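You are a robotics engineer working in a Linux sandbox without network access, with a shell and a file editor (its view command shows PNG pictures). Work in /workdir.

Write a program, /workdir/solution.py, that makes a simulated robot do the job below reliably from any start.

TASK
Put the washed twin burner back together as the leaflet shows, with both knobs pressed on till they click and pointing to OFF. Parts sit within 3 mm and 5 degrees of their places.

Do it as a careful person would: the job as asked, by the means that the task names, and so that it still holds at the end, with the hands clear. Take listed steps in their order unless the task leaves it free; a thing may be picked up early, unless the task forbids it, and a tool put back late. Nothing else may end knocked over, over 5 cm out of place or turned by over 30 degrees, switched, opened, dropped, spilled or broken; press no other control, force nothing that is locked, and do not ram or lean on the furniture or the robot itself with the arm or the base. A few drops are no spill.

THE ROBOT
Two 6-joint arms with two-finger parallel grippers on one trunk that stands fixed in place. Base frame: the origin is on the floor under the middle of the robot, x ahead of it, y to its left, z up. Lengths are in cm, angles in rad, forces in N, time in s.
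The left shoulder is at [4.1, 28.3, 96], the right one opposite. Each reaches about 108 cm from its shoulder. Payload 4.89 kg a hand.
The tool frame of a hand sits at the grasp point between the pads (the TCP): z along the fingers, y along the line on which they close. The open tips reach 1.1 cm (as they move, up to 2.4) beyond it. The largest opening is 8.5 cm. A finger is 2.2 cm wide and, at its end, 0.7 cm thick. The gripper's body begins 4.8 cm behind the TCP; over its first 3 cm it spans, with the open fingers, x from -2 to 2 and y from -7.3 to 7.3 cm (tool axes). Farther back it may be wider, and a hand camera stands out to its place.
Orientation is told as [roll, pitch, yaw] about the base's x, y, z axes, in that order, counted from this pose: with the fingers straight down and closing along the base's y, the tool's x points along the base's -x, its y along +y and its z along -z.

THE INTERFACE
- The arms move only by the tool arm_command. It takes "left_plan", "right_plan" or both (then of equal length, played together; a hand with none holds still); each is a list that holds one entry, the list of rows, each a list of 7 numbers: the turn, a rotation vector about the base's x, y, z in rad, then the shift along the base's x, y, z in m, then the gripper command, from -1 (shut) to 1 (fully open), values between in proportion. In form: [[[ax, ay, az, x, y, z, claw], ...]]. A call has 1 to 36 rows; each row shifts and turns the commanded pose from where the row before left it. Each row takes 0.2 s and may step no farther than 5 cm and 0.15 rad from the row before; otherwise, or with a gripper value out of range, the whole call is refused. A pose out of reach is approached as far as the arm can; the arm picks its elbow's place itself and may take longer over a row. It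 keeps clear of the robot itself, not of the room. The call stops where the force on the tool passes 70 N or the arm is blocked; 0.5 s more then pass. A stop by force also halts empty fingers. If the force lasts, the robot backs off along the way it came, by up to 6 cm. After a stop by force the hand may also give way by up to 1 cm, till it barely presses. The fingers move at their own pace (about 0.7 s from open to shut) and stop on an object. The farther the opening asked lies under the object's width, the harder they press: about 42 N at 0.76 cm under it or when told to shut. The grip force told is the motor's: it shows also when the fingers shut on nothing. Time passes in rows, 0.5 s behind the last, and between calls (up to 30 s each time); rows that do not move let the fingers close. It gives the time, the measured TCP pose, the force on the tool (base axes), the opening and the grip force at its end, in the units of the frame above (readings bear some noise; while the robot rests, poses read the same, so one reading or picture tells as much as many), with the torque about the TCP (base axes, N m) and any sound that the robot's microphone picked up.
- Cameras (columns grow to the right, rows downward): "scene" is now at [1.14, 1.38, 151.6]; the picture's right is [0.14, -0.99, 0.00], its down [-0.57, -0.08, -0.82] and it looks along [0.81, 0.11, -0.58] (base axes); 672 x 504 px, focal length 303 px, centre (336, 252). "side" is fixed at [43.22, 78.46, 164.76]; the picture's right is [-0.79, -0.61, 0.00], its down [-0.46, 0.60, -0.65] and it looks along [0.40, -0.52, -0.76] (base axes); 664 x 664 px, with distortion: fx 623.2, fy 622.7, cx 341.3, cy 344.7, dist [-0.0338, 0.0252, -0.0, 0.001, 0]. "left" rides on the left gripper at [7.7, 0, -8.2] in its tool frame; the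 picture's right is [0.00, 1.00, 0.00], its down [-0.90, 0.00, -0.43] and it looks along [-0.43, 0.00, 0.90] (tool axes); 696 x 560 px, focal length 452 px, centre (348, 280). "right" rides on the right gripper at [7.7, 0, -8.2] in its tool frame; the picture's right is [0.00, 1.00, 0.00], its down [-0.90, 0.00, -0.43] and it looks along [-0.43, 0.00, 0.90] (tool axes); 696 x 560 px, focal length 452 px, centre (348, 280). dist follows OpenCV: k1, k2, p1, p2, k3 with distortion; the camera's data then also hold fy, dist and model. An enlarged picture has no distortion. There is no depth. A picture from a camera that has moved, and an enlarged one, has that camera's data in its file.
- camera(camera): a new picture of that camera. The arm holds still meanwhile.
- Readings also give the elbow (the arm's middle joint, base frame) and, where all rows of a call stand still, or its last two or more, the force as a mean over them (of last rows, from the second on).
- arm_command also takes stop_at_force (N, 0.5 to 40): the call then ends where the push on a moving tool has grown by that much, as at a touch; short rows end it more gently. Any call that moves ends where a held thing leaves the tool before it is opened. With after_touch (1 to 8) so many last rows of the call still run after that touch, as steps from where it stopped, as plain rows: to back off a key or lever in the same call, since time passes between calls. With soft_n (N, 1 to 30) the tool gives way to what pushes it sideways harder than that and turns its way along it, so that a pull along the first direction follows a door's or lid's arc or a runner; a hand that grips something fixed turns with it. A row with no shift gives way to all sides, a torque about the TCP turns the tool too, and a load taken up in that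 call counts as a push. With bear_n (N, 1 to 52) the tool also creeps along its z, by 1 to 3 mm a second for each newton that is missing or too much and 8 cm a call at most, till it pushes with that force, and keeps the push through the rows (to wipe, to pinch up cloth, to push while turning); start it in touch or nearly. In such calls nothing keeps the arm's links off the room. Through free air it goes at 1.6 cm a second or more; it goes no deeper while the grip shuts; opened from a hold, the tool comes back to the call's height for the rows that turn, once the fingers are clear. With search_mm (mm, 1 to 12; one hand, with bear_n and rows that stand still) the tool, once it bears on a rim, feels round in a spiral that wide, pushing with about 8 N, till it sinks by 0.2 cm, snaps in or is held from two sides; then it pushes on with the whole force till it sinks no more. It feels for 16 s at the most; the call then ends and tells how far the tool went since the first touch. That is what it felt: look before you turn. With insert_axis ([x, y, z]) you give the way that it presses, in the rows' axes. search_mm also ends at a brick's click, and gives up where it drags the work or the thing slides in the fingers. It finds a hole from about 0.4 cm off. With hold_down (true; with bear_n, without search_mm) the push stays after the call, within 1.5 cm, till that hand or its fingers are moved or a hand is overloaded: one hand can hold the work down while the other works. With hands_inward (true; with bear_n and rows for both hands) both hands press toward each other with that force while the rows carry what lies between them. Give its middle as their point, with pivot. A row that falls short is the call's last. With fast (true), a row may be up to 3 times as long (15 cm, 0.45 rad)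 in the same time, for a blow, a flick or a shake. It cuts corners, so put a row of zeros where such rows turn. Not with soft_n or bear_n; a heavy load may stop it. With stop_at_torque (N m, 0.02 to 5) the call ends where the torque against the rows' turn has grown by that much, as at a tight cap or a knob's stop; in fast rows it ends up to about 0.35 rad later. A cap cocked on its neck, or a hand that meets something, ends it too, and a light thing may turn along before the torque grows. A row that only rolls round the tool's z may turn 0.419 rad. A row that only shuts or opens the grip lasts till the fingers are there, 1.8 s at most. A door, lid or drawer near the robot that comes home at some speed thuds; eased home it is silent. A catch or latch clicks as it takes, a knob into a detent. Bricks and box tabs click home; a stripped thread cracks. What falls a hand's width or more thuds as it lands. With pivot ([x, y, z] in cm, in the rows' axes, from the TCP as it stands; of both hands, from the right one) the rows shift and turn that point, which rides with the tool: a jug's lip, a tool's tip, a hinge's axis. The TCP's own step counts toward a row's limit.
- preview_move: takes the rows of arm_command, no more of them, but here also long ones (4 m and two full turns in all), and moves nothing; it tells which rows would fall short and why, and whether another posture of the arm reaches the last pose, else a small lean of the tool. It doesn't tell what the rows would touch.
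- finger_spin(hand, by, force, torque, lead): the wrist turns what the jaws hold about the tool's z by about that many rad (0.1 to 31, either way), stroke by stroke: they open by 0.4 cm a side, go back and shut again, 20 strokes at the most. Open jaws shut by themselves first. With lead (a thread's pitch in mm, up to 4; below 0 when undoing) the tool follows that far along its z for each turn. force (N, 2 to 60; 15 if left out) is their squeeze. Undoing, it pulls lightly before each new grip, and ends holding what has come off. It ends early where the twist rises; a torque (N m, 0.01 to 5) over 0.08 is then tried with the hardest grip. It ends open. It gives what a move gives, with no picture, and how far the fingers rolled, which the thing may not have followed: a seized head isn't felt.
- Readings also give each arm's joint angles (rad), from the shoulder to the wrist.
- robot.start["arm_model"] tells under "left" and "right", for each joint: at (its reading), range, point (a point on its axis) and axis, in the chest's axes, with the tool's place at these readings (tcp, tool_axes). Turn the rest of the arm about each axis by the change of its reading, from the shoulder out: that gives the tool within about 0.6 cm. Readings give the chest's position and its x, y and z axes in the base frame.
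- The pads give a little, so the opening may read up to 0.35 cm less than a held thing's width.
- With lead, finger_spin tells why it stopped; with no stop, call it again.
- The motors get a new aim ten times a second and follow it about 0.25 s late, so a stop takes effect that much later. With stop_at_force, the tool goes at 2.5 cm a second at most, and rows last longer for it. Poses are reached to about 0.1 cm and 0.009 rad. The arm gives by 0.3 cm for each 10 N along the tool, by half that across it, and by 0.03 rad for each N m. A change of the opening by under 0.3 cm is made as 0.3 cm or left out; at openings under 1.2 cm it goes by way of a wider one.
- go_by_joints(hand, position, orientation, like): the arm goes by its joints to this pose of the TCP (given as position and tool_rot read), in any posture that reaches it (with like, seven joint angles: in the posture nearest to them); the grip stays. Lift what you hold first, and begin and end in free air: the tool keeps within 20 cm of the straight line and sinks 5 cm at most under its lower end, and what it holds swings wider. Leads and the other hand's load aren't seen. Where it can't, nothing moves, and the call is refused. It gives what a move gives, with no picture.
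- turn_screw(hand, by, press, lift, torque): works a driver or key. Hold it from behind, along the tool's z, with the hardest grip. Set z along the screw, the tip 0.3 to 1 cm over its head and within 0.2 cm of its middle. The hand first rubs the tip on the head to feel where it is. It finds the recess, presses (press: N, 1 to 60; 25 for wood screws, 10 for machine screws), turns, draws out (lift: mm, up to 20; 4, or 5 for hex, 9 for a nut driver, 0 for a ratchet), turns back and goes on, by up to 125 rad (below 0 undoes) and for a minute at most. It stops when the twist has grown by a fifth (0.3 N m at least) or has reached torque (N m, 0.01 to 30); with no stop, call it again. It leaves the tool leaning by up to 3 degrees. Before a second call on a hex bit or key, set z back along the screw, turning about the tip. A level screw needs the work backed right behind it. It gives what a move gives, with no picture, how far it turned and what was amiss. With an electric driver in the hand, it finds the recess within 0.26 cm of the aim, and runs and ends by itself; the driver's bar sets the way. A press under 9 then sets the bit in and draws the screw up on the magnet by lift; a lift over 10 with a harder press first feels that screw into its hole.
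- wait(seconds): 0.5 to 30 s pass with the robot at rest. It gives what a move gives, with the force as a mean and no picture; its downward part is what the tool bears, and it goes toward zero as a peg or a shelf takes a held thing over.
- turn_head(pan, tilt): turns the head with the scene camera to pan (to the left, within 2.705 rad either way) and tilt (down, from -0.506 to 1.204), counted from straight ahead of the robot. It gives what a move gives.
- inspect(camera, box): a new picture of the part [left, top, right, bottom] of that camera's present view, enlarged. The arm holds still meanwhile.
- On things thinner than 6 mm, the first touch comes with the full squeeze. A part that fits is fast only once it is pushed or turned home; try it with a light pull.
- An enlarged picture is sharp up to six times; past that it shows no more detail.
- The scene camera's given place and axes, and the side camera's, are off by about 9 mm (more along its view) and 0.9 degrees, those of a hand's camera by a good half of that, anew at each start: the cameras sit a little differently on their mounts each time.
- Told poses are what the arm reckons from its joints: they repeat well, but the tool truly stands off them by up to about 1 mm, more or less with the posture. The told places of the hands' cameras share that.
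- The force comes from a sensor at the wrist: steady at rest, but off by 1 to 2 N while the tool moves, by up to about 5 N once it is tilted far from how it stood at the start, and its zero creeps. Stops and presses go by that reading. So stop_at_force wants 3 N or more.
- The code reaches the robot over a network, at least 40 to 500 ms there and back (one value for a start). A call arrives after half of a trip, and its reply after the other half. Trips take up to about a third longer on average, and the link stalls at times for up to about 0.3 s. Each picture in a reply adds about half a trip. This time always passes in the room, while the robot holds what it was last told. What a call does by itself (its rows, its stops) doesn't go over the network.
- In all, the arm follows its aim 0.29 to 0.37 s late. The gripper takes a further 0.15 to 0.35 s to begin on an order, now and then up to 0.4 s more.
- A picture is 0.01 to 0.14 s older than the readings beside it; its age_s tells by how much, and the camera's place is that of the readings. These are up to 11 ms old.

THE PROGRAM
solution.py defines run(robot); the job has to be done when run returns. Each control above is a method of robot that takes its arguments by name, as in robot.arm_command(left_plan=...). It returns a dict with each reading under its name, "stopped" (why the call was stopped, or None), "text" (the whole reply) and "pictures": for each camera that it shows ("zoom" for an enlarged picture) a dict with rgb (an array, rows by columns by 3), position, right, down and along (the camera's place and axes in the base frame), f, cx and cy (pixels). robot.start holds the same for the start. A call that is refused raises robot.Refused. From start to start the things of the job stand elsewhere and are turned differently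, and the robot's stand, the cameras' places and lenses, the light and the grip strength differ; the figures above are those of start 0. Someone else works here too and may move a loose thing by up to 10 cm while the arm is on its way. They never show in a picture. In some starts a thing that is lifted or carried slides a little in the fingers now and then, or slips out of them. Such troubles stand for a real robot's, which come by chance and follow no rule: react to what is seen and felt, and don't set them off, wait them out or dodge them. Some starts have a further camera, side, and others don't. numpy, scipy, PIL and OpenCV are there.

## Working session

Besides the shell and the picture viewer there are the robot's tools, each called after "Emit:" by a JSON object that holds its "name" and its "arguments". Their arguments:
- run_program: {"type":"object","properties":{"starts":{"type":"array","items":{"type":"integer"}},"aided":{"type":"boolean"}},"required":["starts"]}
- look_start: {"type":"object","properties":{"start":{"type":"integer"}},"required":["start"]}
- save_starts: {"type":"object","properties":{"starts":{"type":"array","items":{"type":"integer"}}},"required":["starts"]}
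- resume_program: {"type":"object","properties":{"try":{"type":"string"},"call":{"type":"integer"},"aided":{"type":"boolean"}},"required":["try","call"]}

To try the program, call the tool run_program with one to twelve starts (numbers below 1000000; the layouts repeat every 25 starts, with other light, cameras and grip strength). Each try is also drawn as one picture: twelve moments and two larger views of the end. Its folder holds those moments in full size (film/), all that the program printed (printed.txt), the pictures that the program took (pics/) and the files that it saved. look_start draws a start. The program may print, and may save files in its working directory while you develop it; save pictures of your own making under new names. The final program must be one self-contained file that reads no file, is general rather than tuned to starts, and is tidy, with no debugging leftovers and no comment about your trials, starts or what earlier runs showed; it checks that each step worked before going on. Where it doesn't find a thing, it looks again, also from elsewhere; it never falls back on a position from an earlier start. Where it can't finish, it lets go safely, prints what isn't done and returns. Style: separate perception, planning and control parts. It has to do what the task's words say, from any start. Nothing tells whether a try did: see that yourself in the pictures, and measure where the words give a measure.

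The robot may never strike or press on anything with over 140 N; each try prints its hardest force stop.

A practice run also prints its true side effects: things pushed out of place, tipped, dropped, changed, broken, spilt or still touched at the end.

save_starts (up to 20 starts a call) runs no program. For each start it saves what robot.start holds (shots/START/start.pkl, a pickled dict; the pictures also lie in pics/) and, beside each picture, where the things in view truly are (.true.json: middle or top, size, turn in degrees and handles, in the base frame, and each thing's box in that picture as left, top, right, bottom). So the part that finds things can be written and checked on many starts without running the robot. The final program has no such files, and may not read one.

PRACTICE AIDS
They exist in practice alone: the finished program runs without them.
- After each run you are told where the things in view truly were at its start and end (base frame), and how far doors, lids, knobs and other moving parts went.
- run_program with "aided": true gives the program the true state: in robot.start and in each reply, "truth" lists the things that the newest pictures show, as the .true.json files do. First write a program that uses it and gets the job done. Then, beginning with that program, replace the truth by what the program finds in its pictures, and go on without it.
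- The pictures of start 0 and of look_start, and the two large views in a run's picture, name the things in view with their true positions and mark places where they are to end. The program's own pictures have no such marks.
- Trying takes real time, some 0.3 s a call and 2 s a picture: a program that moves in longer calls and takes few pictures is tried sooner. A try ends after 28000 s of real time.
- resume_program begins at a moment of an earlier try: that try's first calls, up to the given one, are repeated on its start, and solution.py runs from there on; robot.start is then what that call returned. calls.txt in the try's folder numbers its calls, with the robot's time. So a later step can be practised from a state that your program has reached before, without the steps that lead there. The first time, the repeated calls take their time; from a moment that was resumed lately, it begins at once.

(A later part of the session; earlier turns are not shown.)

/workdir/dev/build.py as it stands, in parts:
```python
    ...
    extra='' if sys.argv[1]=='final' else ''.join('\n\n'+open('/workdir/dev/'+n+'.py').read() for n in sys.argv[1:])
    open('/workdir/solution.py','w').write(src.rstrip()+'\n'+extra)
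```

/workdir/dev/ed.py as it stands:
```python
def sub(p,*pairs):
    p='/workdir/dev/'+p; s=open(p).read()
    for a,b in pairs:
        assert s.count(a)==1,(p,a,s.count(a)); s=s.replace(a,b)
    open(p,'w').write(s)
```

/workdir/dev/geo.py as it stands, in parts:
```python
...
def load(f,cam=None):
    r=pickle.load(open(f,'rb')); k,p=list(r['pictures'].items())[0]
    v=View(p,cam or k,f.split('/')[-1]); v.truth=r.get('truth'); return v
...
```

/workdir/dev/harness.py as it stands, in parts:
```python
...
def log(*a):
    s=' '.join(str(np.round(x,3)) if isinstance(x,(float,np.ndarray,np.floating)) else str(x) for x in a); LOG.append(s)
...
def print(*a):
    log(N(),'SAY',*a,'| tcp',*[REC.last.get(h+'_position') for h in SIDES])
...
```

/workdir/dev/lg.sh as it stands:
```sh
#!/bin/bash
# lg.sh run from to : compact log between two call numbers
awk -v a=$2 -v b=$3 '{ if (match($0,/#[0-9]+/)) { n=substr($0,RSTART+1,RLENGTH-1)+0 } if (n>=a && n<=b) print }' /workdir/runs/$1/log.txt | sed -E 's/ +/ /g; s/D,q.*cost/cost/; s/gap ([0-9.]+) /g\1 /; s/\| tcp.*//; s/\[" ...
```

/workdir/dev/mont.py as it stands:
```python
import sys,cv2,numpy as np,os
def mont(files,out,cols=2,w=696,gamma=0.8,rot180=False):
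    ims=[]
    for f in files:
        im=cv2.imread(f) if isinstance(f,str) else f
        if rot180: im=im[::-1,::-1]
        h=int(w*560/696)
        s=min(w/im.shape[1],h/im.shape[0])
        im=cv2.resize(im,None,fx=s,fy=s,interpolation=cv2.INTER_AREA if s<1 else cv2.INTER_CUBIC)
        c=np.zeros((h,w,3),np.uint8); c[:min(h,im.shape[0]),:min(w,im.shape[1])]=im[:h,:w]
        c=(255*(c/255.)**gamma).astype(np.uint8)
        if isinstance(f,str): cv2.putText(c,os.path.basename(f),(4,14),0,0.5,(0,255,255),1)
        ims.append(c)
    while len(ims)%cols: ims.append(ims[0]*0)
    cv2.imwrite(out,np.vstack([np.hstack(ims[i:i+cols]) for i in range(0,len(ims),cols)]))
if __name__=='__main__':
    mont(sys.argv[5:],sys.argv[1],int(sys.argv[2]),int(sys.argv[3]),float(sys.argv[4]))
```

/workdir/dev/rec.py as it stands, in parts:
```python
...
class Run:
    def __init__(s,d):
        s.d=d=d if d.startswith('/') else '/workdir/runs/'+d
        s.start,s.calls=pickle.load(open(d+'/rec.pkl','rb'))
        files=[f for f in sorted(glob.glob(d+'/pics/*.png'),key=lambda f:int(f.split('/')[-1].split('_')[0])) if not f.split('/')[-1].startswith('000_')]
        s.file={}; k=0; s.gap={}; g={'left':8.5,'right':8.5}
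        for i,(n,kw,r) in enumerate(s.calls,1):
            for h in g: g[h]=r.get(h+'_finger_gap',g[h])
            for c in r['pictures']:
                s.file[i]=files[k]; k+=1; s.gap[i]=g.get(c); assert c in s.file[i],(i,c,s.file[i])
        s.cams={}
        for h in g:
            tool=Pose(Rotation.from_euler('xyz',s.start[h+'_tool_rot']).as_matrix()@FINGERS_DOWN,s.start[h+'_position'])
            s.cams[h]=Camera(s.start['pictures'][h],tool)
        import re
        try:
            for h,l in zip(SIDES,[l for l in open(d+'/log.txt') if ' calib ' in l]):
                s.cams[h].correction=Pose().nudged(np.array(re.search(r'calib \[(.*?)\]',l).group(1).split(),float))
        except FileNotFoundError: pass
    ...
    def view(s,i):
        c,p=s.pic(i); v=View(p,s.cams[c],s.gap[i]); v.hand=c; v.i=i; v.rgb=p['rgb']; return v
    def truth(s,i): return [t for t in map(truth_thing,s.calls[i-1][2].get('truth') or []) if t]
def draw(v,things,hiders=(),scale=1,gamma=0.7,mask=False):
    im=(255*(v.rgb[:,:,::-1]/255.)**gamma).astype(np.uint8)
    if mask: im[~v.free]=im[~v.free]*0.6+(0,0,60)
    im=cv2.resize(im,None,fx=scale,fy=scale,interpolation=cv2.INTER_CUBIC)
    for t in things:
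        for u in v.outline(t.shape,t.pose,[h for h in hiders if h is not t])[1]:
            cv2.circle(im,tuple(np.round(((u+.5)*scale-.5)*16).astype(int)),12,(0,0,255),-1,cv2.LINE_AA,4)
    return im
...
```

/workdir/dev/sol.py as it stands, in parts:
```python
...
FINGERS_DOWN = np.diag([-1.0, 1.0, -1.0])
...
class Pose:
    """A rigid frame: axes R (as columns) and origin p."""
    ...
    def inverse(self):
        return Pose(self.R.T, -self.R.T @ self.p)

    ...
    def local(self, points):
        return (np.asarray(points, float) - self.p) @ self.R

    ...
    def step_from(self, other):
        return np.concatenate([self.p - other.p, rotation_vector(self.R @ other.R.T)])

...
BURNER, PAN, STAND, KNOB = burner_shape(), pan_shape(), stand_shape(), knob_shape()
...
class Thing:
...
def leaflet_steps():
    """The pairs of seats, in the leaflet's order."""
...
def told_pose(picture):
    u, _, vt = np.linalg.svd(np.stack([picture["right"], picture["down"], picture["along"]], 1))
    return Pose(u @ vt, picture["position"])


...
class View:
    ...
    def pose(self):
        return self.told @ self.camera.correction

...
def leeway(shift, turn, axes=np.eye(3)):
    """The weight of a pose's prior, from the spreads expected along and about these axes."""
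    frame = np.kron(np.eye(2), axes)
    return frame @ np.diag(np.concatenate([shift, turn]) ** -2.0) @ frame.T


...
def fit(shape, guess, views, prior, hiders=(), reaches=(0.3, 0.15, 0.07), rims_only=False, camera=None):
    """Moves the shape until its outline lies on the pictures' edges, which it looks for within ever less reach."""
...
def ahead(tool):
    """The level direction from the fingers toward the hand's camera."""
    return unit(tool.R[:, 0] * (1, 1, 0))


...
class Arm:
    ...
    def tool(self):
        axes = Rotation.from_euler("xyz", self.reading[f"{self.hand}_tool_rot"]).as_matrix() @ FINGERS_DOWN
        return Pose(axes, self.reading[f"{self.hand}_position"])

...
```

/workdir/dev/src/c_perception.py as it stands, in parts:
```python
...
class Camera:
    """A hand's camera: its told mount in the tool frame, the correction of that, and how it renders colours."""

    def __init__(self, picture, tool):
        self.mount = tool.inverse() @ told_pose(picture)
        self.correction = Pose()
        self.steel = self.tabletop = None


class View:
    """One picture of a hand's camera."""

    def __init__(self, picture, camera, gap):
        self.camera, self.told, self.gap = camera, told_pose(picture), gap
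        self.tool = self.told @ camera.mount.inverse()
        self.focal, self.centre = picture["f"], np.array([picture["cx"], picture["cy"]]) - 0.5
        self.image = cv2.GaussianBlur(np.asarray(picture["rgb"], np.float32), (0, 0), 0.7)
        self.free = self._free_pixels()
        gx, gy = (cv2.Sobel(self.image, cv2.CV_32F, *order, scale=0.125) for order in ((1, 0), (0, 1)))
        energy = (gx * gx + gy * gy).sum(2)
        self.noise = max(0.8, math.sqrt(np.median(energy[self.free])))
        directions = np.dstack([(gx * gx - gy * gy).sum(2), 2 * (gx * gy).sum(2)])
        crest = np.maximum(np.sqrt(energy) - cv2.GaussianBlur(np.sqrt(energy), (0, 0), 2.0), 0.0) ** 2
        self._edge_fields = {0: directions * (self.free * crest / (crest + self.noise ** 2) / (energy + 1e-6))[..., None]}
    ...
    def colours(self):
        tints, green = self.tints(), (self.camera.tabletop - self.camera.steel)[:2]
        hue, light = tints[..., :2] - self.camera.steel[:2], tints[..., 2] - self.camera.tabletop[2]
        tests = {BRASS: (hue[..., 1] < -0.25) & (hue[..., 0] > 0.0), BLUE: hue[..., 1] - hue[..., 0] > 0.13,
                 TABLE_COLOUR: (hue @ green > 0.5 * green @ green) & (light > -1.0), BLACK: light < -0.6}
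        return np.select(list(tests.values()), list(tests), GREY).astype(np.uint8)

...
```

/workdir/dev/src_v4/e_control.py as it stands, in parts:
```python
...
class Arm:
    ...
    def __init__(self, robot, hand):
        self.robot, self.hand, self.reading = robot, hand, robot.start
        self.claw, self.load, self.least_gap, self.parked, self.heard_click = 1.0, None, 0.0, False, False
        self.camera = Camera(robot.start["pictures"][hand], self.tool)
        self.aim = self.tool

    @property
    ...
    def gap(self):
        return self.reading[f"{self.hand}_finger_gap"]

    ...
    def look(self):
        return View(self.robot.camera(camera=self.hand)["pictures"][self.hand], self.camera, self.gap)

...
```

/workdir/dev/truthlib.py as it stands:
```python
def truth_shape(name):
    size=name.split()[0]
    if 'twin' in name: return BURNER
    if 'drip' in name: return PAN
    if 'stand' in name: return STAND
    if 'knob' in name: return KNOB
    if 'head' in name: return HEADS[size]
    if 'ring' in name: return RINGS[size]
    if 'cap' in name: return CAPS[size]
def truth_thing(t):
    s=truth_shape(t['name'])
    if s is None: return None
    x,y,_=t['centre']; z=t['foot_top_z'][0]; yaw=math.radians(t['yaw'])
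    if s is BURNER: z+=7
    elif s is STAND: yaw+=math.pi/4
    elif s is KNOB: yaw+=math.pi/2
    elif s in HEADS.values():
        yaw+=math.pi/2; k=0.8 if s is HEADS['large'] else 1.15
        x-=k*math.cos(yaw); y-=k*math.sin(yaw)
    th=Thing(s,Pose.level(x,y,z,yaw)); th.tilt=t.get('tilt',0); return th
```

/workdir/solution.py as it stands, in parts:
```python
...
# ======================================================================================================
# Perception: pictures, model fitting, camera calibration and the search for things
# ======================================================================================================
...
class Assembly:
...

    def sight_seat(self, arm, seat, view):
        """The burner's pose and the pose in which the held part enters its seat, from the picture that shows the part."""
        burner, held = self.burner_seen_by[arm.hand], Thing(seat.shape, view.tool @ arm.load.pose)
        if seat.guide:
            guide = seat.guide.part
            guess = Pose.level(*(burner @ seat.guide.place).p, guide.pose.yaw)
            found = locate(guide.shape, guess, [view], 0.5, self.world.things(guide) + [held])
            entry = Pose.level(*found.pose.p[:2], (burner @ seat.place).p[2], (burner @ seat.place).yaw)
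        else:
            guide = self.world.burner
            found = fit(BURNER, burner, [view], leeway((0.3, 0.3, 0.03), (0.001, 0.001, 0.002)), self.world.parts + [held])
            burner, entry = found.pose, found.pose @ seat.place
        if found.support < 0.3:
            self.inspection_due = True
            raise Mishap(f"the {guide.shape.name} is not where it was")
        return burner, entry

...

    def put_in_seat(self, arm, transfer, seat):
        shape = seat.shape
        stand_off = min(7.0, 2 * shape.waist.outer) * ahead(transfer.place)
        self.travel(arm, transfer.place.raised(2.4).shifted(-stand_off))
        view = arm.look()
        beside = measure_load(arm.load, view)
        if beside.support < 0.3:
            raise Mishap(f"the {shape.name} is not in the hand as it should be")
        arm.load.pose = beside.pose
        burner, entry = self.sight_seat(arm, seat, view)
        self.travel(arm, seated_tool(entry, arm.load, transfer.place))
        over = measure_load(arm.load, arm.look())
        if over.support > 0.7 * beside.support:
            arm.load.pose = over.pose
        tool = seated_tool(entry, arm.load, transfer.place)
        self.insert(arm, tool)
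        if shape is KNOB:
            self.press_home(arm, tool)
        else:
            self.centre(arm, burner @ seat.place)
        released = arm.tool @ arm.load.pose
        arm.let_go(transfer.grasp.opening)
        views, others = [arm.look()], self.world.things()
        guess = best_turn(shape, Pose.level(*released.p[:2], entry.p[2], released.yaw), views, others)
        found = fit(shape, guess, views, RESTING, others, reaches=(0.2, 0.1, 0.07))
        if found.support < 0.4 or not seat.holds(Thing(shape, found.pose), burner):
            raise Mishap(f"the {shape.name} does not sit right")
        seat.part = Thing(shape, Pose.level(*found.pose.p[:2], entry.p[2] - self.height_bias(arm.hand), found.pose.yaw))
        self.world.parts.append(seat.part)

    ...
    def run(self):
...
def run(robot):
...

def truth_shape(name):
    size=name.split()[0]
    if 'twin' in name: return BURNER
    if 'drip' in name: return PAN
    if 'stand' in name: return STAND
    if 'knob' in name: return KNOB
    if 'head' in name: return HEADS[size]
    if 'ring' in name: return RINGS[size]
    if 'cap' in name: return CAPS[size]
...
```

View /workdir/runs/016_start31/film.png

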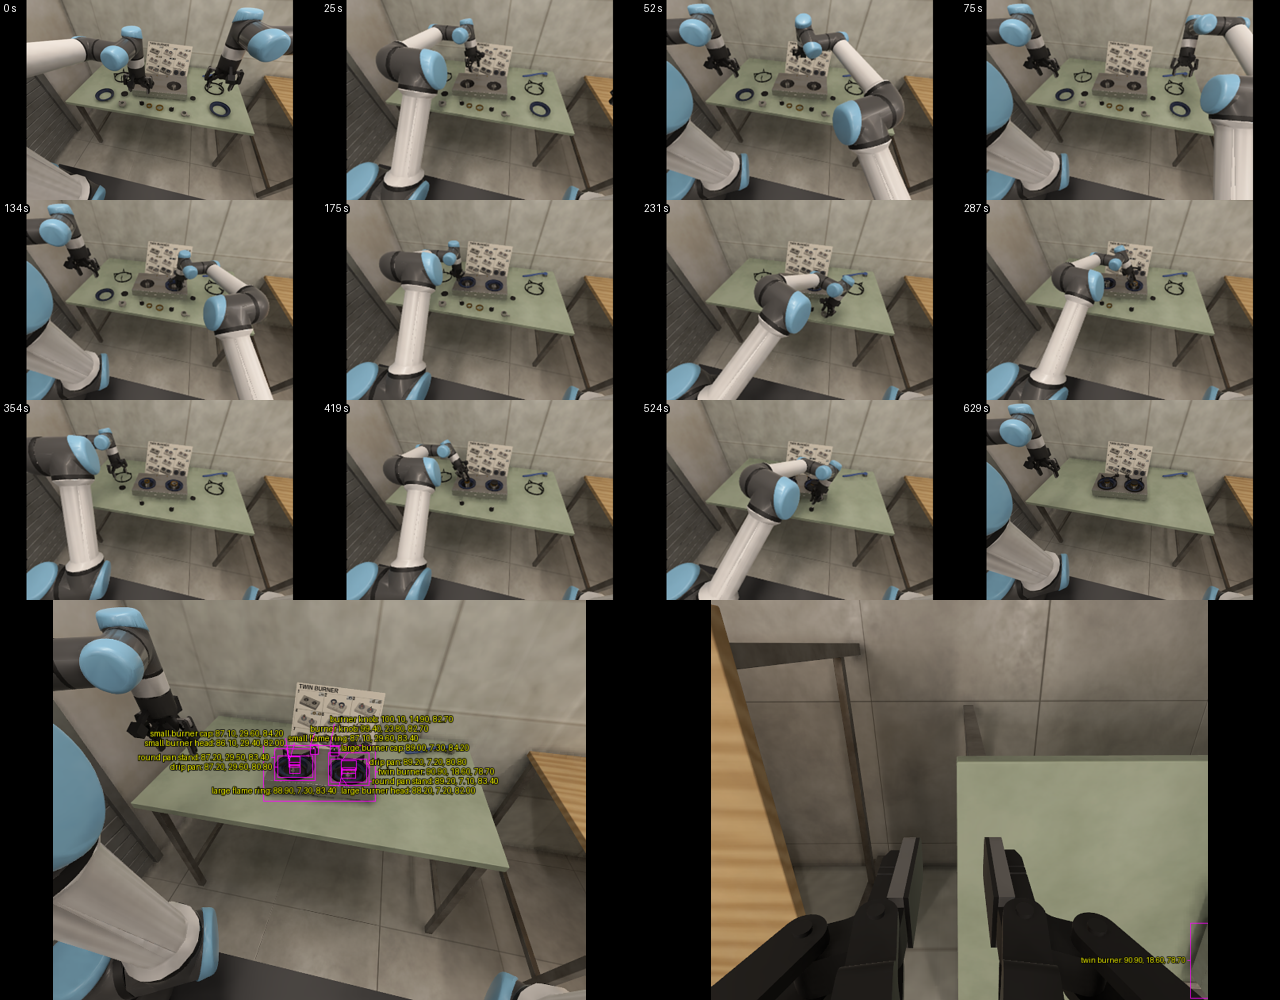

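```bash
cd /workdir/runs/016_start41; ls pics | tail -4; ls film; tail -3 calls.txt | cut -c1-200; cat printed.txt | cut -c1-300; cd /workdir/dev; python3 - <<'EOF'
import pickle
st,calls=pickle.load(open('/workdir/runs/016_start41/rec.pkl','rb'))
for t in calls[-3][2]['truth'][:3]: print(t)
EOF
./lg.sh 016_start41 195 245 150 | grep -v review | head -30
```

```text
329_left.json
329_left.png
331_left.json
331_left.png
00_0s.png
01_30s.png
02_58s.png
03_111s.png
04_142s.png
05_178s.png
06_216s.png
07_276s.png
08_346s.png
09_430s.png
10_538s.png
11_660s.png
288 654.0 s arm_command
289 654.2 s camera
290 659.8 s arm_command
#289 SAY The burner is assembled. | tcp [83.16, 12.08, 98.5] [52.02, -49.9, 110.0]
calls 290 real 656 cpu 50
{'name': 'twin burner', 'centre': [89.4, 19.3, 78.7], 'size': [44.0, 25.0, 9.4], 'yaw': -82.0, 'tilt': 0, 'foot_top_z': [74.0, 83.4]}
{'name': 'drip pan', 'centre': [90.7, 30.8, 80.8], 'size': [14.8, 14.8, 2.1], 'yaw': -7.0, 'tilt': 0, 'foot_top_z': [79.8, 81.9]}
{'name': 'large burner head', 'centre': [91.3, 30.9, 82.0], 'size': [5.8, 7.4, 2.8], 'yaw': -82.0, 'tilt': 0, 'foot_top_z': [80.6, 83.4]}
 #195 holds True [0.141 -0.033 0.105] lean 0.1 yaw err [-0.04 -0.06 -0.04] tilt 0
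#195 PICK pan stand left tilt 0.45 0.45 cost 0.2 at [99.2 57.7 73.9]
 #198 locate pan stand d [-0.011 -0.019 0.024] sup 0.94 306 err [-0.07 0.04 -0.06] yaw 0.5 tilt 0
 #200 down left 0.02 F [1.4, 0.2, -0.5] 
 #201 locate pan stand d [0.004 0.014 0.027] sup 0.94 232 err [-0.06 0.06 -0.03] yaw 0.6 tilt 0
 #205 load d [-0.132 0.055 0.097 -0.001 -0.018 0.001] sup 0.91 210 g0.6 err [-0.08 -0.03 0.4] yaw 0.4 tilt 2
 #205 locate drip pan d [0.081 0.047 0.019] sup 0.92 211 err [-0.05 0.03 -0.04] tilt 0
 #205 seat d [0.081 0.047 0.]
 #207 load d [0. 0.007 0.003 0.001 -0. -0.] sup 0.95 211 g0.6 err [-0.05 0.04 0.02] yaw 0.4 tilt 0
 #212 settle n 5 err [0.042 -0.019 -0.002] rot [0. -0.002 -0.002]
 #213 down left 0.04 F [-0.7, -0.1, -0.7] 
 #214 centre [-0.1 -0.09 -0.03] [0.2, 0.2, -0.4] 
 #217 holds True [-0.033 -0.013 0.013] lean 0.2 yaw 0.0 err [-0.06 -0. -0.08] yaw -0.4 tilt 0
#217 PICK pan stand right tilt 0.45 0.45 cost 0.8 at [101. -19.6 73.9]
 #220 locate pan stand d [0.04 0.049 0.043] sup 0.99 312 err [-0.05 -0.07 -0.11] yaw -0.5 tilt 0
 #222 down left 0.06 F [0.0, 0.3, -0.1] 
 #223 locate pan stand d [-0.004 0.018 0.008] sup 0.95 264 err [-0.05 -0.05 -0.1] yaw -0.5 tilt 0
 #226 load d [0.107 -0.037 -0.013 0.003 0.006 0.001] sup 0.99 238 g0.6 err [-0.07 -0.1 0.01] yaw 0.2 tilt 0
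 #226 locate drip pan d [-0.002 0.171 -0.] sup 0.93 227 err [-0.03 -0.05 -0.11] tilt 0
 #226 seat d [-0.002 0.17 0.]
 #228 load d [0.002 0.002 0.003 0.001 -0. 0.] sup 0.98 238 g0.6 err [-0.02 -0.02 -0.01] yaw -0.4 tilt 0
 #231 settle n 3 err [-0.001 -0.005 0.03] rot [0.004 0. 0.001]
 #232 down left 0.07 F [-0.5, 0.4, -2.2] 
 #233 centre [-0.07 -0.23 -0.03] [-0.1, 0.7, -1.2] 
 #236 holds True [0.116 -0.145 0.036] lean 0.2 yaw 0.2 err [-0.02 -0. -0.11] yaw -0.3 tilt 0
#236 PICK knob left tilt 0.2 0.2 cost 0.1 at [67.8 24.9 73.9]
 #239 locate knob d [0.033 0.088 -0.021] sup 0.99 230 err [0.03 0.02 -0.11] yaw -0.3 tilt 0
 #241 down left -0.02 F [0.5, 0.4, 0.6] 
 #242 locate knob d [0.018 0.044 -0.02] sup 0.98 174 err [0.04 0.07 -0.13] yaw -0.2 tilt 0
 #245 load d [0.044 0.064 0. -0.004 0.005 0.004] sup 0.97 105 g1.0 err [0.01 0.06 -0.15] yaw 0.2 tilt 0
```

```bash
cd /workdir/dev; cat > t35.py <<'EOF'
# offsets of the seated parts from the burner, both measured in each picture of the last inspection; and from the rounded truth
from t8 import *
import re
from multiprocessing import Pool
def one(n):
    r=Run(n); L=open(r.d+'/log.txt').read()
    if 'assembled' not in L: return []
    idx=sorted(r.file)[-6:]; T={}
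    for i in idx:
        for t in r.truth(i): T[t.shape.name,tuple(t.pose.p.round(0))]=t
    T=list(T.values()); B=[t for t in T if t.shape is BURNER][0]; parts=[t for t in T if t is not B]
    if not B: return []
    seats=[s for st in leaflet_steps() for s in st]; acc={}
    for i in idx:
        v=r.view(i); f=fit(BURNER,B.pose,[v],leeway((1,1,1),(0.01,0.01,0.02)),parts,reaches=(0.4,0.2,0.1,0.07))
        if f.support<0.6: continue
        move=f.pose@B.pose.inverse(); P=[Thing(t.shape,move@t.pose) for t in parts]
        for k,s in enumerate(seats):
            g=f.pose@s.place; t=min([t for t in P if t.shape is s.shape],key=lambda t:np.linalg.norm(t.pose.p-g.p),default=None)
            if t is None or np.linalg.norm(t.pose.p-g.p)>1 or v.pose.local(g.p)[2]>36: continue
            o=[x for x in P if x is not t]+[Thing(BURNER,f.pose)]
            h=fit(s.shape,Pose(t.pose.R,np.append(t.pose.p[:2],g.p[2])),[v],leeway((1,1,0.01),(0.002,0.002,0.1)),o,reaches=(0.2,0.1,0.07))
            if h.support>0.6 and h.seen>50: acc.setdefault(k,[]).append((h.pose.p-g.p)[:2])
    out=[]
    for k,s in enumerate(seats):
        g=B.pose@s.place; t=min([t for t in parts if t.shape is s.shape],key=lambda t:np.linalg.norm(t.pose.p-g.p),default=None)
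        if k in acc and t: out.append((n,s.shape.name,np.mean(acc[k],0),np.std(acc[k],0).max(),len(acc[k]),(t.pose.p-g.p)[:2]))
    return out
if __name__=='__main__':
    runs=[d.split('/')[-1] for a in sys.argv[1:] for d in sorted(glob.glob('/workdir/runs/%s_start*'%a))]
    R=sum(Pool(2).map(one,runs),[])
    for nm in dict.fromkeys(r[1] for r in R):
        S=[r for r in R if r[1]==nm]; a=np.array([r[2] for r in S]); b=np.array([r[5] for r in S]); na,nb=np.linalg.norm(a,axis=1),np.linalg.norm(b,axis=1)
        print('%-18s n %d seen mean %.2f max %.2f | truth mean %.2f max %.2f | diff rms %.2f scatter %.2f'%(nm,len(S),na.mean(),na.max(),nb.mean(),nb.max(),np.sqrt(((a-b)**2).mean()),np.mean([r[3] for r in S])))
    for r in R:
        if np.linalg.norm(r[2])>0.2 or np.linalg.norm(r[5])>0.25: print(r[0],r[1],r[2],round(r[3],2),r[4],r[5])
EOF
python3 t35.py 016 012
```

```text
multiprocessing.pool.RemoteTraceback: 
"""
Traceback (most recent call last):
  File "/workdir/dev/t35.py", line 6, in one
    r=Run(n); L=open(r.d+'/log.txt').read()
  File "/workdir/dev/rec.py", line 8, in __init__
    s.start,s.calls=pickle.load(open(d+'/rec.pkl','rb'))
                                ~~~~^^^^^^^^^^^^^^^^^^^
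FileNotFoundError: [Errno 2] No such file or directory: '/workdir/runs/012_start16/rec.pkl'
"""

The above exception was the direct cause of the following exception:

Traceback (most recent call last):
  File "/workdir/dev/t35.py", line 31, in <module>
    R=sum(Pool(2).map(one,runs),[])
          ~~~~~~~~~~~^^^^^^^^^^
FileNotFoundError: [Errno 2] No such file or directory: '/workdir/runs/012_start16/rec.pkl'
```

```bash
cd /workdir/dev; sed -i "s#runs=\[d.split('/')\[-1\] for a in sys.argv\[1:\] for d in sorted(glob.glob('/workdir/runs/%s_start\*'%a))\]#runs=[d.split('/')[-2] for a in sys.argv[1:] for d in sorted(glob.glob('/workdir/runs/%s_start*/rec.pkl'%a))]#" t35.py; python3 t35.py 016 012
```

```text
drip pan           n 28 seen mean 0.10 max 0.19 | truth mean 0.10 max 0.22 | diff rms 0.06 scatter 0.03
large burner head  n 14 seen mean 0.09 max 0.13 | truth mean 0.10 max 0.19 | diff rms 0.07 scatter 0.03
small burner head  n 14 seen mean 0.07 max 0.14 | truth mean 0.08 max 0.18 | diff rms 0.06 scatter 0.03
large burner cap   n 14 seen mean 0.12 max 0.20 | truth mean 0.12 max 0.22 | diff rms 0.05 scatter 0.02
small burner cap   n 14 seen mean 0.13 max 0.22 | truth mean 0.13 max 0.24 | diff rms 0.05 scatter 0.02
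pan stand          n 28 seen mean 0.13 max 0.26 | truth mean 0.14 max 0.31 | diff rms 0.06 scatter 0.05
knob               n 28 seen mean 0.05 max 0.06 | truth mean 0.05 max 0.13 | diff rms 0.06 scatter 0.06
016_start27 pan stand [ 0.25 -0.06] 0.05 6 [ 0.2 -0.1]
016_start31 pan stand [ 0.04 -0.21] 0.05 5 [ 0.01 -0.11]
016_start41 pan stand [-0.   -0.26] 0.04 6 [-0.13 -0.28]
016_start42 small burner cap [-0.17 -0.14] 0.01 2 [-0.1 -0.1]
012_start19 pan stand [ 0.05 -0.2 ] 0.07 6 [ 0.09 -0.11]
```

```bash
cd /workdir/dev; cat > replay.py <<'EOF'
# replays a recorded run against its own program, with hooks; saves the stages of each placement
import sys,pickle,glob,cv2,numpy as np,types,os
def load(name):
    d='/workdir/runs/'+name; start,calls=pickle.load(open(d+'/rec.pkl','rb'))
    files=[f for f in sorted(glob.glob(d+'/pics/*.png'),key=lambda f:int(f.split('/')[-1].split('_')[0])) if not f.split('/')[-1].startswith('000_')]
    class Robot:
        class Refused(Exception): pass
        def __init__(s): s.start=start; s.n=0; s.k=0
        def __getattr__(s,fn):
            def call(**kw):
                nm,kw0,r=calls[s.n]; s.n+=1; assert nm==fn,(s.n,nm,fn)
                r=dict(r); r['pictures']={c:dict(p) for c,p in r['pictures'].items()}
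                for p in r['pictures'].values(): p['rgb']=cv2.imread(files[s.k])[:,:,::-1].copy(); s.k+=1
                return r
            return call
    src=open(d+'/solution.py').read().split('def truth_shape')[0]
    m=types.ModuleType('m'); sys.modules['m']=m; exec(compile(src,'m','exec'),m.__dict__)
    return m,Robot()
def stages(name):
    m,robot=load(name); out=[]; cur={}
    T=lambda p:(p.R,p.p)
    def hook(cls,fn,before=None,after=None):
        f=getattr(cls,fn)
        def w(*a,**k):
            if before: before(*a,**k)
            r=f(*a,**k)
            if after: after(r,*a,**k)
            return r
        setattr(cls,fn,w)
    def begin(s,arm,tr,seat): cur.clear(); cur.update(run=name,seat=s.seats.index(seat),shape=seat.shape.name,hand=arm.hand,survey=T(s.burner_seen_by[arm.hand]),load0=T(arm.load.pose))
    def end(r,s,arm,tr,seat): cur.update(found=T(seat.part.pose),after=robot.n); out.append(dict(cur))
    hook(m.Assembly,'put_in_seat',begin,end)
    hook(m.Assembly,'sight_seat',after=lambda r,s,arm,seat,v:cur.update(burner=T(r[0]),entry=T(r[1]),beside=robot.n,load1=T(arm.load.pose)))
    hook(m.Assembly,'insert',before=lambda s,arm,tool:cur.update(over=robot.n,load=T(arm.load.pose),goal=T(tool)),after=lambda r,s,arm,tool:cur.update(down=T(arm.tool)))
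    hook(m.Arm,'settle',after=lambda r,s,t:cur.update(settled=T(s.tool)))
    hook(m.Arm,'let_go',before=lambda s,o:cur.update(release=T(s.tool),release_n=robot.n))
    hook(m.Arm,'set_gap',after=lambda r,s,g:cur.update(opened=T(s.tool)))
    try: m.run(robot)
    except Exception as e: print(name,'diverged',repr(e)[:100])
    return out
if __name__=='__main__':
    from multiprocessing import Pool
    runs=[d.split('/')[-2] for a in sys.argv[1:] for d in sorted(glob.glob('/workdir/runs/%s_start*/rec.pkl'%a))]
    pickle.dump(sum(Pool(2,maxtasksperchild=1).map(stages,runs,1),[]),open('/tmp/stages_%s.pkl'%'_'.join(sys.argv[1:]),'wb'))
EOF
sed -i "s#^    for nm in dict.fromkeys#    pickle.dump(R,open('/tmp/final.pkl','wb'))\n    for nm in dict.fromkeys#; s#out.append((n,s.shape.name,np.mean(acc\[k\],0),np.std(acc\[k\],0).max(),len(acc\[k\]),(t.pose.p-g.p)\[:2\]))#out.append((n,s.shape.name,np.mean(acc[k],0),np.std(acc[k],0).max(),len(acc[k]),(t.pose.p-g.p)[:2],k))#" t35.py; time python3 replay.py 016; python3 t35.py 016 012 >/dev/null
```

```text
Looking again: the drip pan is not in the hand as it should be.
Looking again: the drip pan has moved.
The burner is assembled.
Looking again: the large burner cap has moved.
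The burner is assembled.
The burner is assembled.
Looking again: the pan stand has moved.
The burner is assembled.
Looking again: the small burner cap has moved.
The burner is assembled.
Looking again: the small burner head slipped out of the fingers.
The burner is assembled.
The burner is assembled.
The burner is assembled.
real	5m40.716s
user	11m1.822s
sys	0m4.234s
```

```bash
cd /workdir/dev; cat > t36.py <<'EOF'
from rec import *
np.set_printoptions(precision=2,suppress=True,linewidth=200,floatmode='fixed',sign=' ')
S=pickle.load(open('/tmp/stages_%s.pkl'%sys.argv[1],'rb')); F={(r[0],r[6]):r[2] for r in pickle.load(open('/tmp/final.pkl','rb'))}
seats=[s for st in leaflet_steps() for s in st]; rows={}
for c in S:
    P={k:Pose(*v) for k,v in c.items() if isinstance(v,tuple)}; place=(P['burner']@seats[c['seat']].place).p
    at=lambda k:(P[k]@P['load']).p
    row=dict(entry=P['entry'].p-place,settle=at('settled')-P['entry'].p,down=at('down')-at('settled'),rel=at('release')-place,shift=P['found'].p-at('release'),found=P['found'].p-place)
    row={k:v[:2] for k,v in row.items()}
    f=F.get((c['run'],c['seat'])); row['bias']=f-row['found'] if f is not None else np.full(2,np.nan)
    a=ahead(P['release']); M=np.array([a[:2],[-a[1],a[0]]]); row['shiftT']=M@row['shift']; row['biasT']=M@row['bias']
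    rows.setdefault(c['shape'].split()[-1],[]).append(row)
    if c['shape'].split()[-1] in sys.argv[2:]: print(c['run'][9:],c['hand'][0],'lean %.1f'%math.degrees((P['release']@P['load']).lean),' '.join('%s%s'%(k,v) for k,v in row.items() if k in('entry','rel','shiftT','found','bias')))
for nm,R in rows.items():
    print('%-5s'%nm,' '.join('%s %.2f'%(k,np.sqrt(np.nanmean([(r[k]**2).sum() for r in R]))) for k in R[0] if k[-1]!='T'),'| mean shiftT',np.mean([r['shiftT'] for r in R],0),'sd',np.std([r['shiftT'] for r in R],0),'biasT',np.nanmean([r['biasT'] for r in R],0))
EOF
python3 t36.py 016 stand 2>/dev/null
```

```text
27 l lean 0.2 entry[ 0.01 -0.03] rel[ 0.03 -0.06] found[ 0.23 -0.06] bias[ 0.02  0.00] shiftT[ 0.14 -0.14]
27 r lean 0.3 entry[ 0.06  0.08] rel[ 0.03 -0.01] found[ 0.06  0.11] bias[ 0.02 -0.07] shiftT[ 0.11  0.06]
31 r lean 0.2 entry[ 0.14 -0.05] rel[ 0.05 -0.09] found[ 0.06 -0.15] bias[-0.02 -0.06] shiftT[-0.03 -0.05]
31 l lean 0.1 entry[-0.08  0.03] rel[-0.04  0.02] found[-0.02 -0.07] bias[-0.07  0.06] shiftT[-0.08  0.05]
34 l lean 0.1 entry[ 0.02  0.04] rel[-0.02  0.03] found[ 0.05 -0.00] bias[-0.03  0.11] shiftT[-0.08 -0.03]
34 r lean 0.2 entry[-0.05  0.03] rel[-0.02 -0.00] found[-0.12  0.02] bias[-0.01 -0.05] shiftT[-0.05  0.09]
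39 l lean 0.0 entry[ 0.11 -0.01] rel[-0.02  0.02] found[-0.03  0.08] bias[-0.01  0.02] shiftT[ 0.04  0.04]
39 r lean 0.2 entry[ 0.22 -0.01] rel[ 0.02  0.02] found[ 0.09 -0.04] bias[-0.00 -0.03] shiftT[-0.00 -0.09]
41 l lean 0.5 entry[ 0.08  0.05] rel[ 0.03 -0.01] found[-0.03  0.01] bias[ 0.03  0.03] shiftT[-0.02  0.07]
41 r lean 0.4 entry[-0.00  0.17] rel[-0.06 -0.04] found[ 0.00 -0.19] bias[-0.00 -0.07] shiftT[-0.08 -0.14]
42 l lean 0.3 entry[-0.03 -0.08] rel[-0.05 -0.08] found[-0.02  0.05] bias[ 0.02  0.04] shiftT[ 0.11  0.07]
42 r lean 0.3 entry[-0.07 -0.03] rel[-0.05  0.02] found[-0.15 -0.03] bias[-0.02 -0.07] shiftT[-0.11  0.04]
48 l lean 0.3 entry[ 0.08 -0.03] rel[-0.05  0.01] found[ 0.13  0.05] bias[ 0.03  0.01] shiftT[ 0.16 -0.09]
48 r lean 0.2 entry[-0.00  0.08] rel[ 0.01  0.09] found[-0.00  0.14] bias[ 0.00 -0.09] shiftT[ 0.03  0.04]
49 l lean 0.4 entry[-0.03 -0.06] rel[-0.02 -0.05] found[ 0.08 -0.15] bias[ 0.04  0.01] shiftT[ 0.14 -0.00]
49 r lean 0.2 entry[-0.01 -0.09] rel[ 0.03 -0.07] found[ 0.07 -0.07] bias[-0.02 -0.10] shiftT[ 0.03 -0.02]
pan   entry 0.00 settle 0.04 down 0.04 rel 0.06 shift 0.08 found 0.10 bias 0.06 | mean shiftT [-0.00  0.01] sd [ 0.05  0.06] biasT [ 0.01 -0.00]
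head  entry 0.00 settle 0.04 down 0.04 rel 0.04 shift 0.11 found 0.11 bias 0.08 | mean shiftT [ 0.01  0.01] sd [ 0.08  0.06] biasT [-0.02  0.01]
ring  entry 0.10 settle 0.03 down 0.13 rel 0.05 shift 0.10 found 0.12 bias nan | mean shiftT [ 0.03  0.03] sd [ 0.07  0.06] biasT [ nan  nan]
cap   entry 0.13 settle 0.03 down 0.18 rel 0.08 shift 0.10 found 0.13 bias 0.07 | mean shiftT [ 0.01  0.02] sd [ 0.07  0.06] biasT [-0.01 -0.00]
stand entry 0.11 settle 0.03 down 0.05 rel 0.06 shift 0.12 found 0.13 bias 0.07 | mean shiftT [ 0.02 -0.01] sd [ 0.09  0.07] biasT [-0.00 -0.02]
knob  entry 0.00 settle 0.05 down 0.06 rel 0.07 shift 0.08 found 0.04 bias 0.06 | mean shiftT [-0.03  0.03] sd [ 0.05  0.04] biasT [ 0.04  0.00]
```

```bash
cd /workdir/dev; cat > t37.py <<'EOF'
from rec import *
np.set_printoptions(precision=2,suppress=True,linewidth=200,floatmode='fixed',sign=' ')
S=pickle.load(open('/tmp/stages_%s.pkl'%sys.argv[1],'rb')); R={}; rows={}
def tool_of(rep,h): return Pose(Rotation.from_euler('xyz',rep[h+'_tool_rot']).as_matrix()@FINGERS_DOWN,rep[h+'_position'])
for c in S:
    r=R.get(c['run']) or R.setdefault(c['run'],Run(c['run'])); P={k:Pose(*v) for k,v in c.items() if isinstance(v,tuple)}; h=c['hand']; seq=[]
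    for n in range(c['over'],c['after']+1):
        rep=r.calls[n-1][2]
        if h+'_position' in rep: tool=tool_of(rep,h); gap=rep[h+'_finger_gap']
        elif n==c['over']: tool=tool_of(r.calls[n-2][2],h); gap=0
        est=(tool@P['load']).p if n<=c['release_n']+1 else P['found'].p
        t=min([t for t in r.truth(n) if t.shape.name==c['shape']],key=lambda t:np.linalg.norm(t.pose.p-est))
        seq.append((n,(est-t.pose.p)[:2],t.pose.p,t.tilt))
    k=c['release_n']-c['over']
    rows.setdefault(c['shape'].split()[-1],[]).append([seq[k][1]-seq[0][1],(seq[-1][2]-seq[k][2])[:2],seq[-1][1]-seq[0][1],seq[0][1],seq[-1][1]])
    if c['shape'].split()[-1] in sys.argv[2:]: print(c['run'][9:],h[0],'err over',seq[0][1],'at release',seq[k][1],'true move at release',seq[k+1][2]-seq[k][2],seq[-1][2]-seq[k+1][2],'err found',seq[-1][1],seq[k][3])
for nm,v in rows.items(): print(nm,dict(zip(['slide in hand','move at release','found-over','over','found'],np.sqrt((np.array(v)**2).sum(2).mean(0)).round(2).tolist())))
EOF
python3 t37.py 016 stand
```

```text
27 l err over [-0.05 -0.08] at release [-0.07 -0.05] true move at release [ 0.00  0.00  0.00] [ 0.00  0.00  0.00] err found [ 0.12 -0.05] 0
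27 r err over [ 0.02 -0.00] at release [ 0.02 -0.04] true move at release [ 0.00  0.00  0.00] [ 0.00  0.00  0.00] err found [ 0.06  0.08] 0
31 r err over [-0.06 -0.02] at release [-0.06 -0.03] true move at release [ 0.00  0.00  0.00] [ 0.00  0.00  0.00] err found [-0.04 -0.09] 0
31 l err over [-0.08 -0.01] at release [-0.04  0.04] true move at release [ 0.00  0.00  0.00] [ 0.00  0.00  0.00] err found [-0.01 -0.05] 0
34 l err over [-0.03  0.07] at release [ 0.01 -0.02] true move at release [ 0.00  0.00  0.00] [ 0.00  0.00  0.00] err found [ 0.08 -0.05] 0
34 r err over [ 0.03 -0.02] at release [ 0.04 -0.01] true move at release [ 0.00  0.00  0.00] [ 0.00  0.00  0.00] err found [-0.06  0.02] 0
39 l err over [ 0.01  0.02] at release [ 0.00  0.01] true move at release [ 0.00  0.00  0.00] [ 0.00  0.00  0.00] err found [-0.01  0.07] 0
39 r err over [-0.01 -0.02] at release [-0.01  0.02] true move at release [ 0.00  0.00  0.00] [ 0.00  0.00  0.00] err found [ 0.05 -0.03] 0
41 l err over [ 0.03  0.02] at release [ 0.00 -0.03] true move at release [ 0.00  0.00  0.00] [ 0.00  0.00  0.00] err found [-0.06 -0.00] 0
41 r err over [ 0.00  0.15] at release [ 0.02  0.15] true move at release [ 0.10  0.00  0.00] [ 0.00  0.00  0.00] err found [-0.02 -0.00] 0
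42 l err over [-0.01 -0.10] at release [ 0.00 -0.12] true move at release [ 0.00  0.00  0.00] [ 0.00  0.00  0.00] err found [ 0.03  0.01] 0
42 r err over [ 0.09  0.07] at release [ 0.09  0.06] true move at release [ 0.00  0.00  0.00] [ 0.00  0.00  0.00] err found [-0.01  0.01] 0
48 l err over [-0.12 -0.15] at release [-0.09 -0.11] true move at release [ 0.00  0.00  0.00] [ 0.00  0.00  0.00] err found [ 0.09 -0.07] 0
48 r err over [ 0.08 -0.08] at release [ 0.09 -0.01] true move at release [ 0.00  0.00  0.00] [ 0.00  0.00  0.00] err found [ 0.08  0.04] 0
49 l err over [-0.06  0.08] at release [-0.06  0.01] true move at release [ 0.00  0.00  0.00] [ 0.00  0.00  0.00] err found [ 0.04 -0.09] 1
49 r err over [ 0.07 -0.02] at release [-0.02 -0.02] true move at release [ 0.00  0.00  0.00] [ 0.00  0.00  0.00] err found [ 0.02 -0.02] 0
pan {'slide in hand': 0.06, 'move at release': 0.07, 'found-over': 0.1, 'over': 0.07, 'found': 0.09}
head {'slide in hand': 0.06, 'move at release': 0.03, 'found-over': 0.14, 'over': 0.09, 'found': 0.09}
ring {'slide in hand': 0.08, 'move at release': 0.04, 'found-over': 0.12, 'over': 0.08, 'found': 0.08}
cap {'slide in hand': 0.06, 'move at release': 0.05, 'found-over': 0.12, 'over': 0.09, 'found': 0.08}
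stand {'slide in hand': 0.05, 'move at release': 0.02, 'found-over': 0.13, 'over': 0.09, 'found': 0.08}
knob {'slide in hand': 0.06, 'move at release': 0.02, 'found-over': 0.08, 'over': 0.09, 'found': 0.08}
```

```bash
cd /workdir/dev; cat > t38.py <<'EOF'
from rec import *
np.set_printoptions(precision=3,suppress=True,linewidth=200,floatmode='fixed',sign=' ')
def tool_of(rep,h): return Pose(Rotation.from_euler('xyz',rep[h+'_tool_rot']).as_matrix()@FINGERS_DOWN,rep[h+'_position'])
r=Run(sys.argv[1]); print(list(r.calls[225][2].keys())); print(r.calls[227][2]['pictures'])
for i in [i for i in sorted(r.file) if int(sys.argv[2])<=i<=int(sys.argv[3])]:
    rep=r.calls[i-1][2]; h,p=list(rep['pictures'].items())[0]; vt=told_pose(p)@r.cams[h].mount.inverse()
    prev=r.calls[i-2][2]
    print(i,h,vt.step_from(tool_of(prev,h)), vt.step_from(tool_of(rep,h)) if h+'_position' in rep else '',prev[h+'_tool_rot'])
EOF
python3 t38.py 016_start41 195 240
```

```text
['stopped', 'text', 'taken', 'truth', 'pictures']
{'right': {'position': array([  91.620,    6.360,  100.400]), 'right': array([ 0.794, -0.608,  0.001]), 'down': array([-0.608, -0.794, -0.000]), 'along': array([ 0.001, -0.000, -1.000]), 'f': 451.9, 'cx': 348.0, 'cy': 280.0, 'age_s': 0.028}}
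195 right [-0.024 -0.158 -0.037 -0.003 -0.001 -0.001]  [-0.007, 0.611, -2.312]
198 left [-0.013  0.070  0.006 -0.003  0.001  0.001]  [0.004, 0.45, 2.347]
201 left [-0.023  0.076 -0.033 -0.003  0.001  0.001]  [0.004, 0.45, 2.347]
205 left [-0.075  0.012  0.033 -0.003 -0.002 -0.000]  [-0.004, 0.445, -2.231]
207 left [-0.086  0.037 -0.012 -0.003 -0.001  0.000]  [-0.002, 0.471, -2.231]
217 left [-0.083  0.027 -0.017 -0.003  0.000  0.001]  [0.004, 0.473, -2.225]
220 right [-0.063 -0.142  0.004 -0.004 -0.000  0.001]  [-0.002, 0.449, -2.829]
223 right [-0.082 -0.142 -0.047 -0.004 -0.000 -0.001]  [-0.002, 0.449, -2.836]
226 right [-0.050 -0.126 -0.003 -0.003 -0.002  0.001]  [0.003, 0.448, -2.231]
228 right [-0.032 -0.145 -0.016 -0.003 -0.001 -0.000]  [0.0, 0.447, -2.224]
236 right [-0.039 -0.159 -0.010 -0.003 -0.001 -0.001]  [0.007, 0.445, -2.22]
239 left [ 0.019  0.034 -0.025 -0.001  0.001  0.001]  [0.007, 0.202, 0.981]
```

```bash
cd /workdir/dev; python3 - <<'EOF'
from ed import sub
sub('src/c_perception.py',
('''    """A hand's camera: its told mount in the tool frame, the correction of that, and how it renders colours."""

    def __init__(self, picture, tool):
        self.mount = tool.inverse() @ told_pose(picture)
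''','''    """A hand's camera: the correction of its told pose, and how it renders colours."""

    def __init__(self):
'''),
('''    """One picture of a hand's camera."""

    def __init__(self, picture, camera, gap):
        self.camera, self.told, self.gap = camera, told_pose(picture), gap
        self.tool = self.told @ camera.mount.inverse()
''','''    """One picture of a hand's camera, with the tool's pose and opening as read at that time."""

    def __init__(self, picture, camera, tool, gap):
        self.camera, self.told, self.tool, self.gap = camera, told_pose(picture), tool, gap
'''))
sub('src/e_control.py',
('''        self.camera = Camera(robot.start["pictures"][hand], self.tool)
        self.aim = self.tool
''','''        self.camera, self.aim = Camera(), self.tool
'''),
('''self.camera, self.gap)''','''self.camera, self.tool, self.gap)'''))
sub('rec.py',
('''s.file={}; k=0;''','''s.tools={}; last=s.start; s.file={}; k=0;'''),
('''            for c in r['pictures']:
''','''            if 'left_position' in r: last=r
            for c in r['pictures']:
                s.tools[i]=Pose(Rotation.from_euler('xyz',last[c+'_tool_rot']).as_matrix()@FINGERS_DOWN,last[c+'_position'])
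'''),
('''Camera(s.start['pictures'][h],tool)''','''Camera()'''),
('''View(p,s.cams[c],s.gap[i])''','''View(p,s.cams[c],s.tools[i],s.gap[i])'''))
EOF
python3 build.py truthlib harness; cat > t39.py <<'EOF'
from rec import *
np.set_printoptions(precision=2,suppress=True,linewidth=200,floatmode='fixed',sign=' ')
S=pickle.load(open('/tmp/stages_%s.pkl'%sys.argv[1],'rb')); R={}; rows={}
for c in S:
    r=R.get(c['run']) or R.setdefault(c['run'],Run(c['run'])); P={k:Pose(*v) for k,v in c.items() if isinstance(v,tuple)}; h=c['hand']
    t0=Pose(Rotation.from_euler('xyz',r.start[h+'_tool_rot']).as_matrix()@FINGERS_DOWN,r.start[h+'_position']); mount=t0.inverse()@told_pose(r.start['pictures'][h])
    vt=told_pose(r.calls[c['over']-1][2]['pictures'][h])@mount.inverse(); new=r.tools[c['over']].inverse()@vt@P['load']
    rows.setdefault(c['shape'].split()[-1],[]).append([(P['found'].p-(P['release']@l).p)[:2] for l in (P['load'],new)])
for nm,v in rows.items(): print(nm,'shift old/new',np.sqrt((np.array(v)**2).sum(2).mean(0)),'max',np.linalg.norm(v,axis=2).max(0))
EOF
python3 t39.py 016; ./lg.sh 016_start27 50 80 170 | grep -v review
```

```text
pan shift old/new [ 0.08  0.06] max [ 0.18  0.17]
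head shift old/new [ 0.11  0.03] max [ 0.15  0.06]
ring shift old/new [ 0.10  0.06] max [ 0.16  0.14]
cap shift old/new [ 0.10  0.06] max [ 0.19  0.15]
stand shift old/new [ 0.12  0.05] max [ 0.19  0.09]
knob shift old/new [ 0.08  0.05] max [ 0.17  0.10]
 #50 down left 0.03 F [-0.2, -0.6, 1.4] 
 #53 holds True [0.037 0.049 0.035] lean 0.2 yaw err [0.1 -0.05 0.08] tilt 0
#53 PICK drip pan right tilt 0.24 0.24 cost 2.4 at [83.2 -30.6 74.]
 #56 locate drip pan d [0.028 0.012 0.] sup 0.92 274 err [0.14 0.15 -0.09] tilt 0
 #58 down left 0.13 F [-0.3, 0.4, 1.3] 
 #59 locate drip pan d [-0.009 -0.029 0.03] sup 0.82 157 err [0.13 0.12 -0.06] tilt 0
 #62 load d [-0.037 0.007 0.121 0.024 -0.016 0.003] sup 0.26 155 g0.33 err [0.41 0.9 2.64] tilt 10
#62 SAY Looking again: the drip pan is not in the hand as it should be. 
 #64 down left 0.27 F [0.2, 1.2, 1.2] STOP
 #72 search drip pan merit 1.0 1149 mid [84.37 -30.7 75.18] lean 0 cpu 1 [([93.9, 25.3, 80.8], -111.0, 0), ([84.3, -30.8, 75.0], 178.0, 0)]
#72 PICK drip pan right tilt 0.24 0.24 cost 2.5 at [84.4 -30.7 74.]
 #74 locate drip pan d [0.031 -0.07 -0.008] sup 0.98 258 err [0.1 0.03 -0.1] tilt 0
 #76 down left -0.06 F [0.0, 0.7, -0.5] 
 #77 locate drip pan d [-0.469 0.018 -0.001] sup 0.15 140 err [4.63 1.25 -0.1] tilt 0
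#77 SAY Looking again: the drip pan has moved. 
```

```bash
cd /workdir/dev; python3 - <<'EOF'
from rec import *
r=Run('016_start27'); 
for n in range(59,66):
    rep=r.calls[n-1][2]; print(n,r.calls[n-1][0],rep.get('right_position'),rep.get('right_tool_rot'),rep.get('right_finger_gap'),rep.get('right_force'),[(t['centre'],t['tilt'],t['foot_top_z']) for t in rep['truth'] if 'drip' in t['name'] and t['centre'][1]<15], rep.get('stopped'))
mont([draw(r.view(i),[]) for i in (59,62)],'/workdir/view/m.png',2,600,1.0)
EOF
```

```text
59 camera None None None None [([83.1, -30.7, 75.1], 0, [74.0, 76.1])] None
60 arm_command [82.31, -37.78, 78.13] [-0.002, 0.239, -0.161] 0.39 [-0.5, 0.3, 1.9] [([83.3, -30.7, 75.1], 0, [74.0, 76.1])] None
61 arm_command [85.39, -2.83, 87.96] [0.004, 0.239, -1.749] 0.33 [-0.5, 0.3, -1.3] [([92.2, -4.7, 83.9], 10, [81.0, 86.7])] None
62 camera None None None None [([92.2, -4.7, 83.9], 10, [81.0, 86.7])] None
63 arm_command [82.3, -37.79, 80.27] [-0.002, 0.236, -0.162] 0.33 [0.0, 0.3, -1.3] [([84.0, -31.0, 76.1], 11, [73.2, 79.0])] None
64 arm_command [82.31, -37.84, 78.15] [0.002, 0.239, -0.162] 0.27 [0.2, 1.2, 1.2] [([84.1, -30.8, 75.8], 8, [73.3, 78.3])] stopped in row 12 (right hand): the force on the tool changed by as much as was asked; the commanded pose now lies on the row's line, as far along as the tool got
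65 arm_command [82.31, -37.81, 78.12] [0.002, 0.239, -0.162] 1.68 [0.2, 0.6, -0.7] [([84.3, -30.8, 75.0], 0, [74.0, 76.1])] None
```

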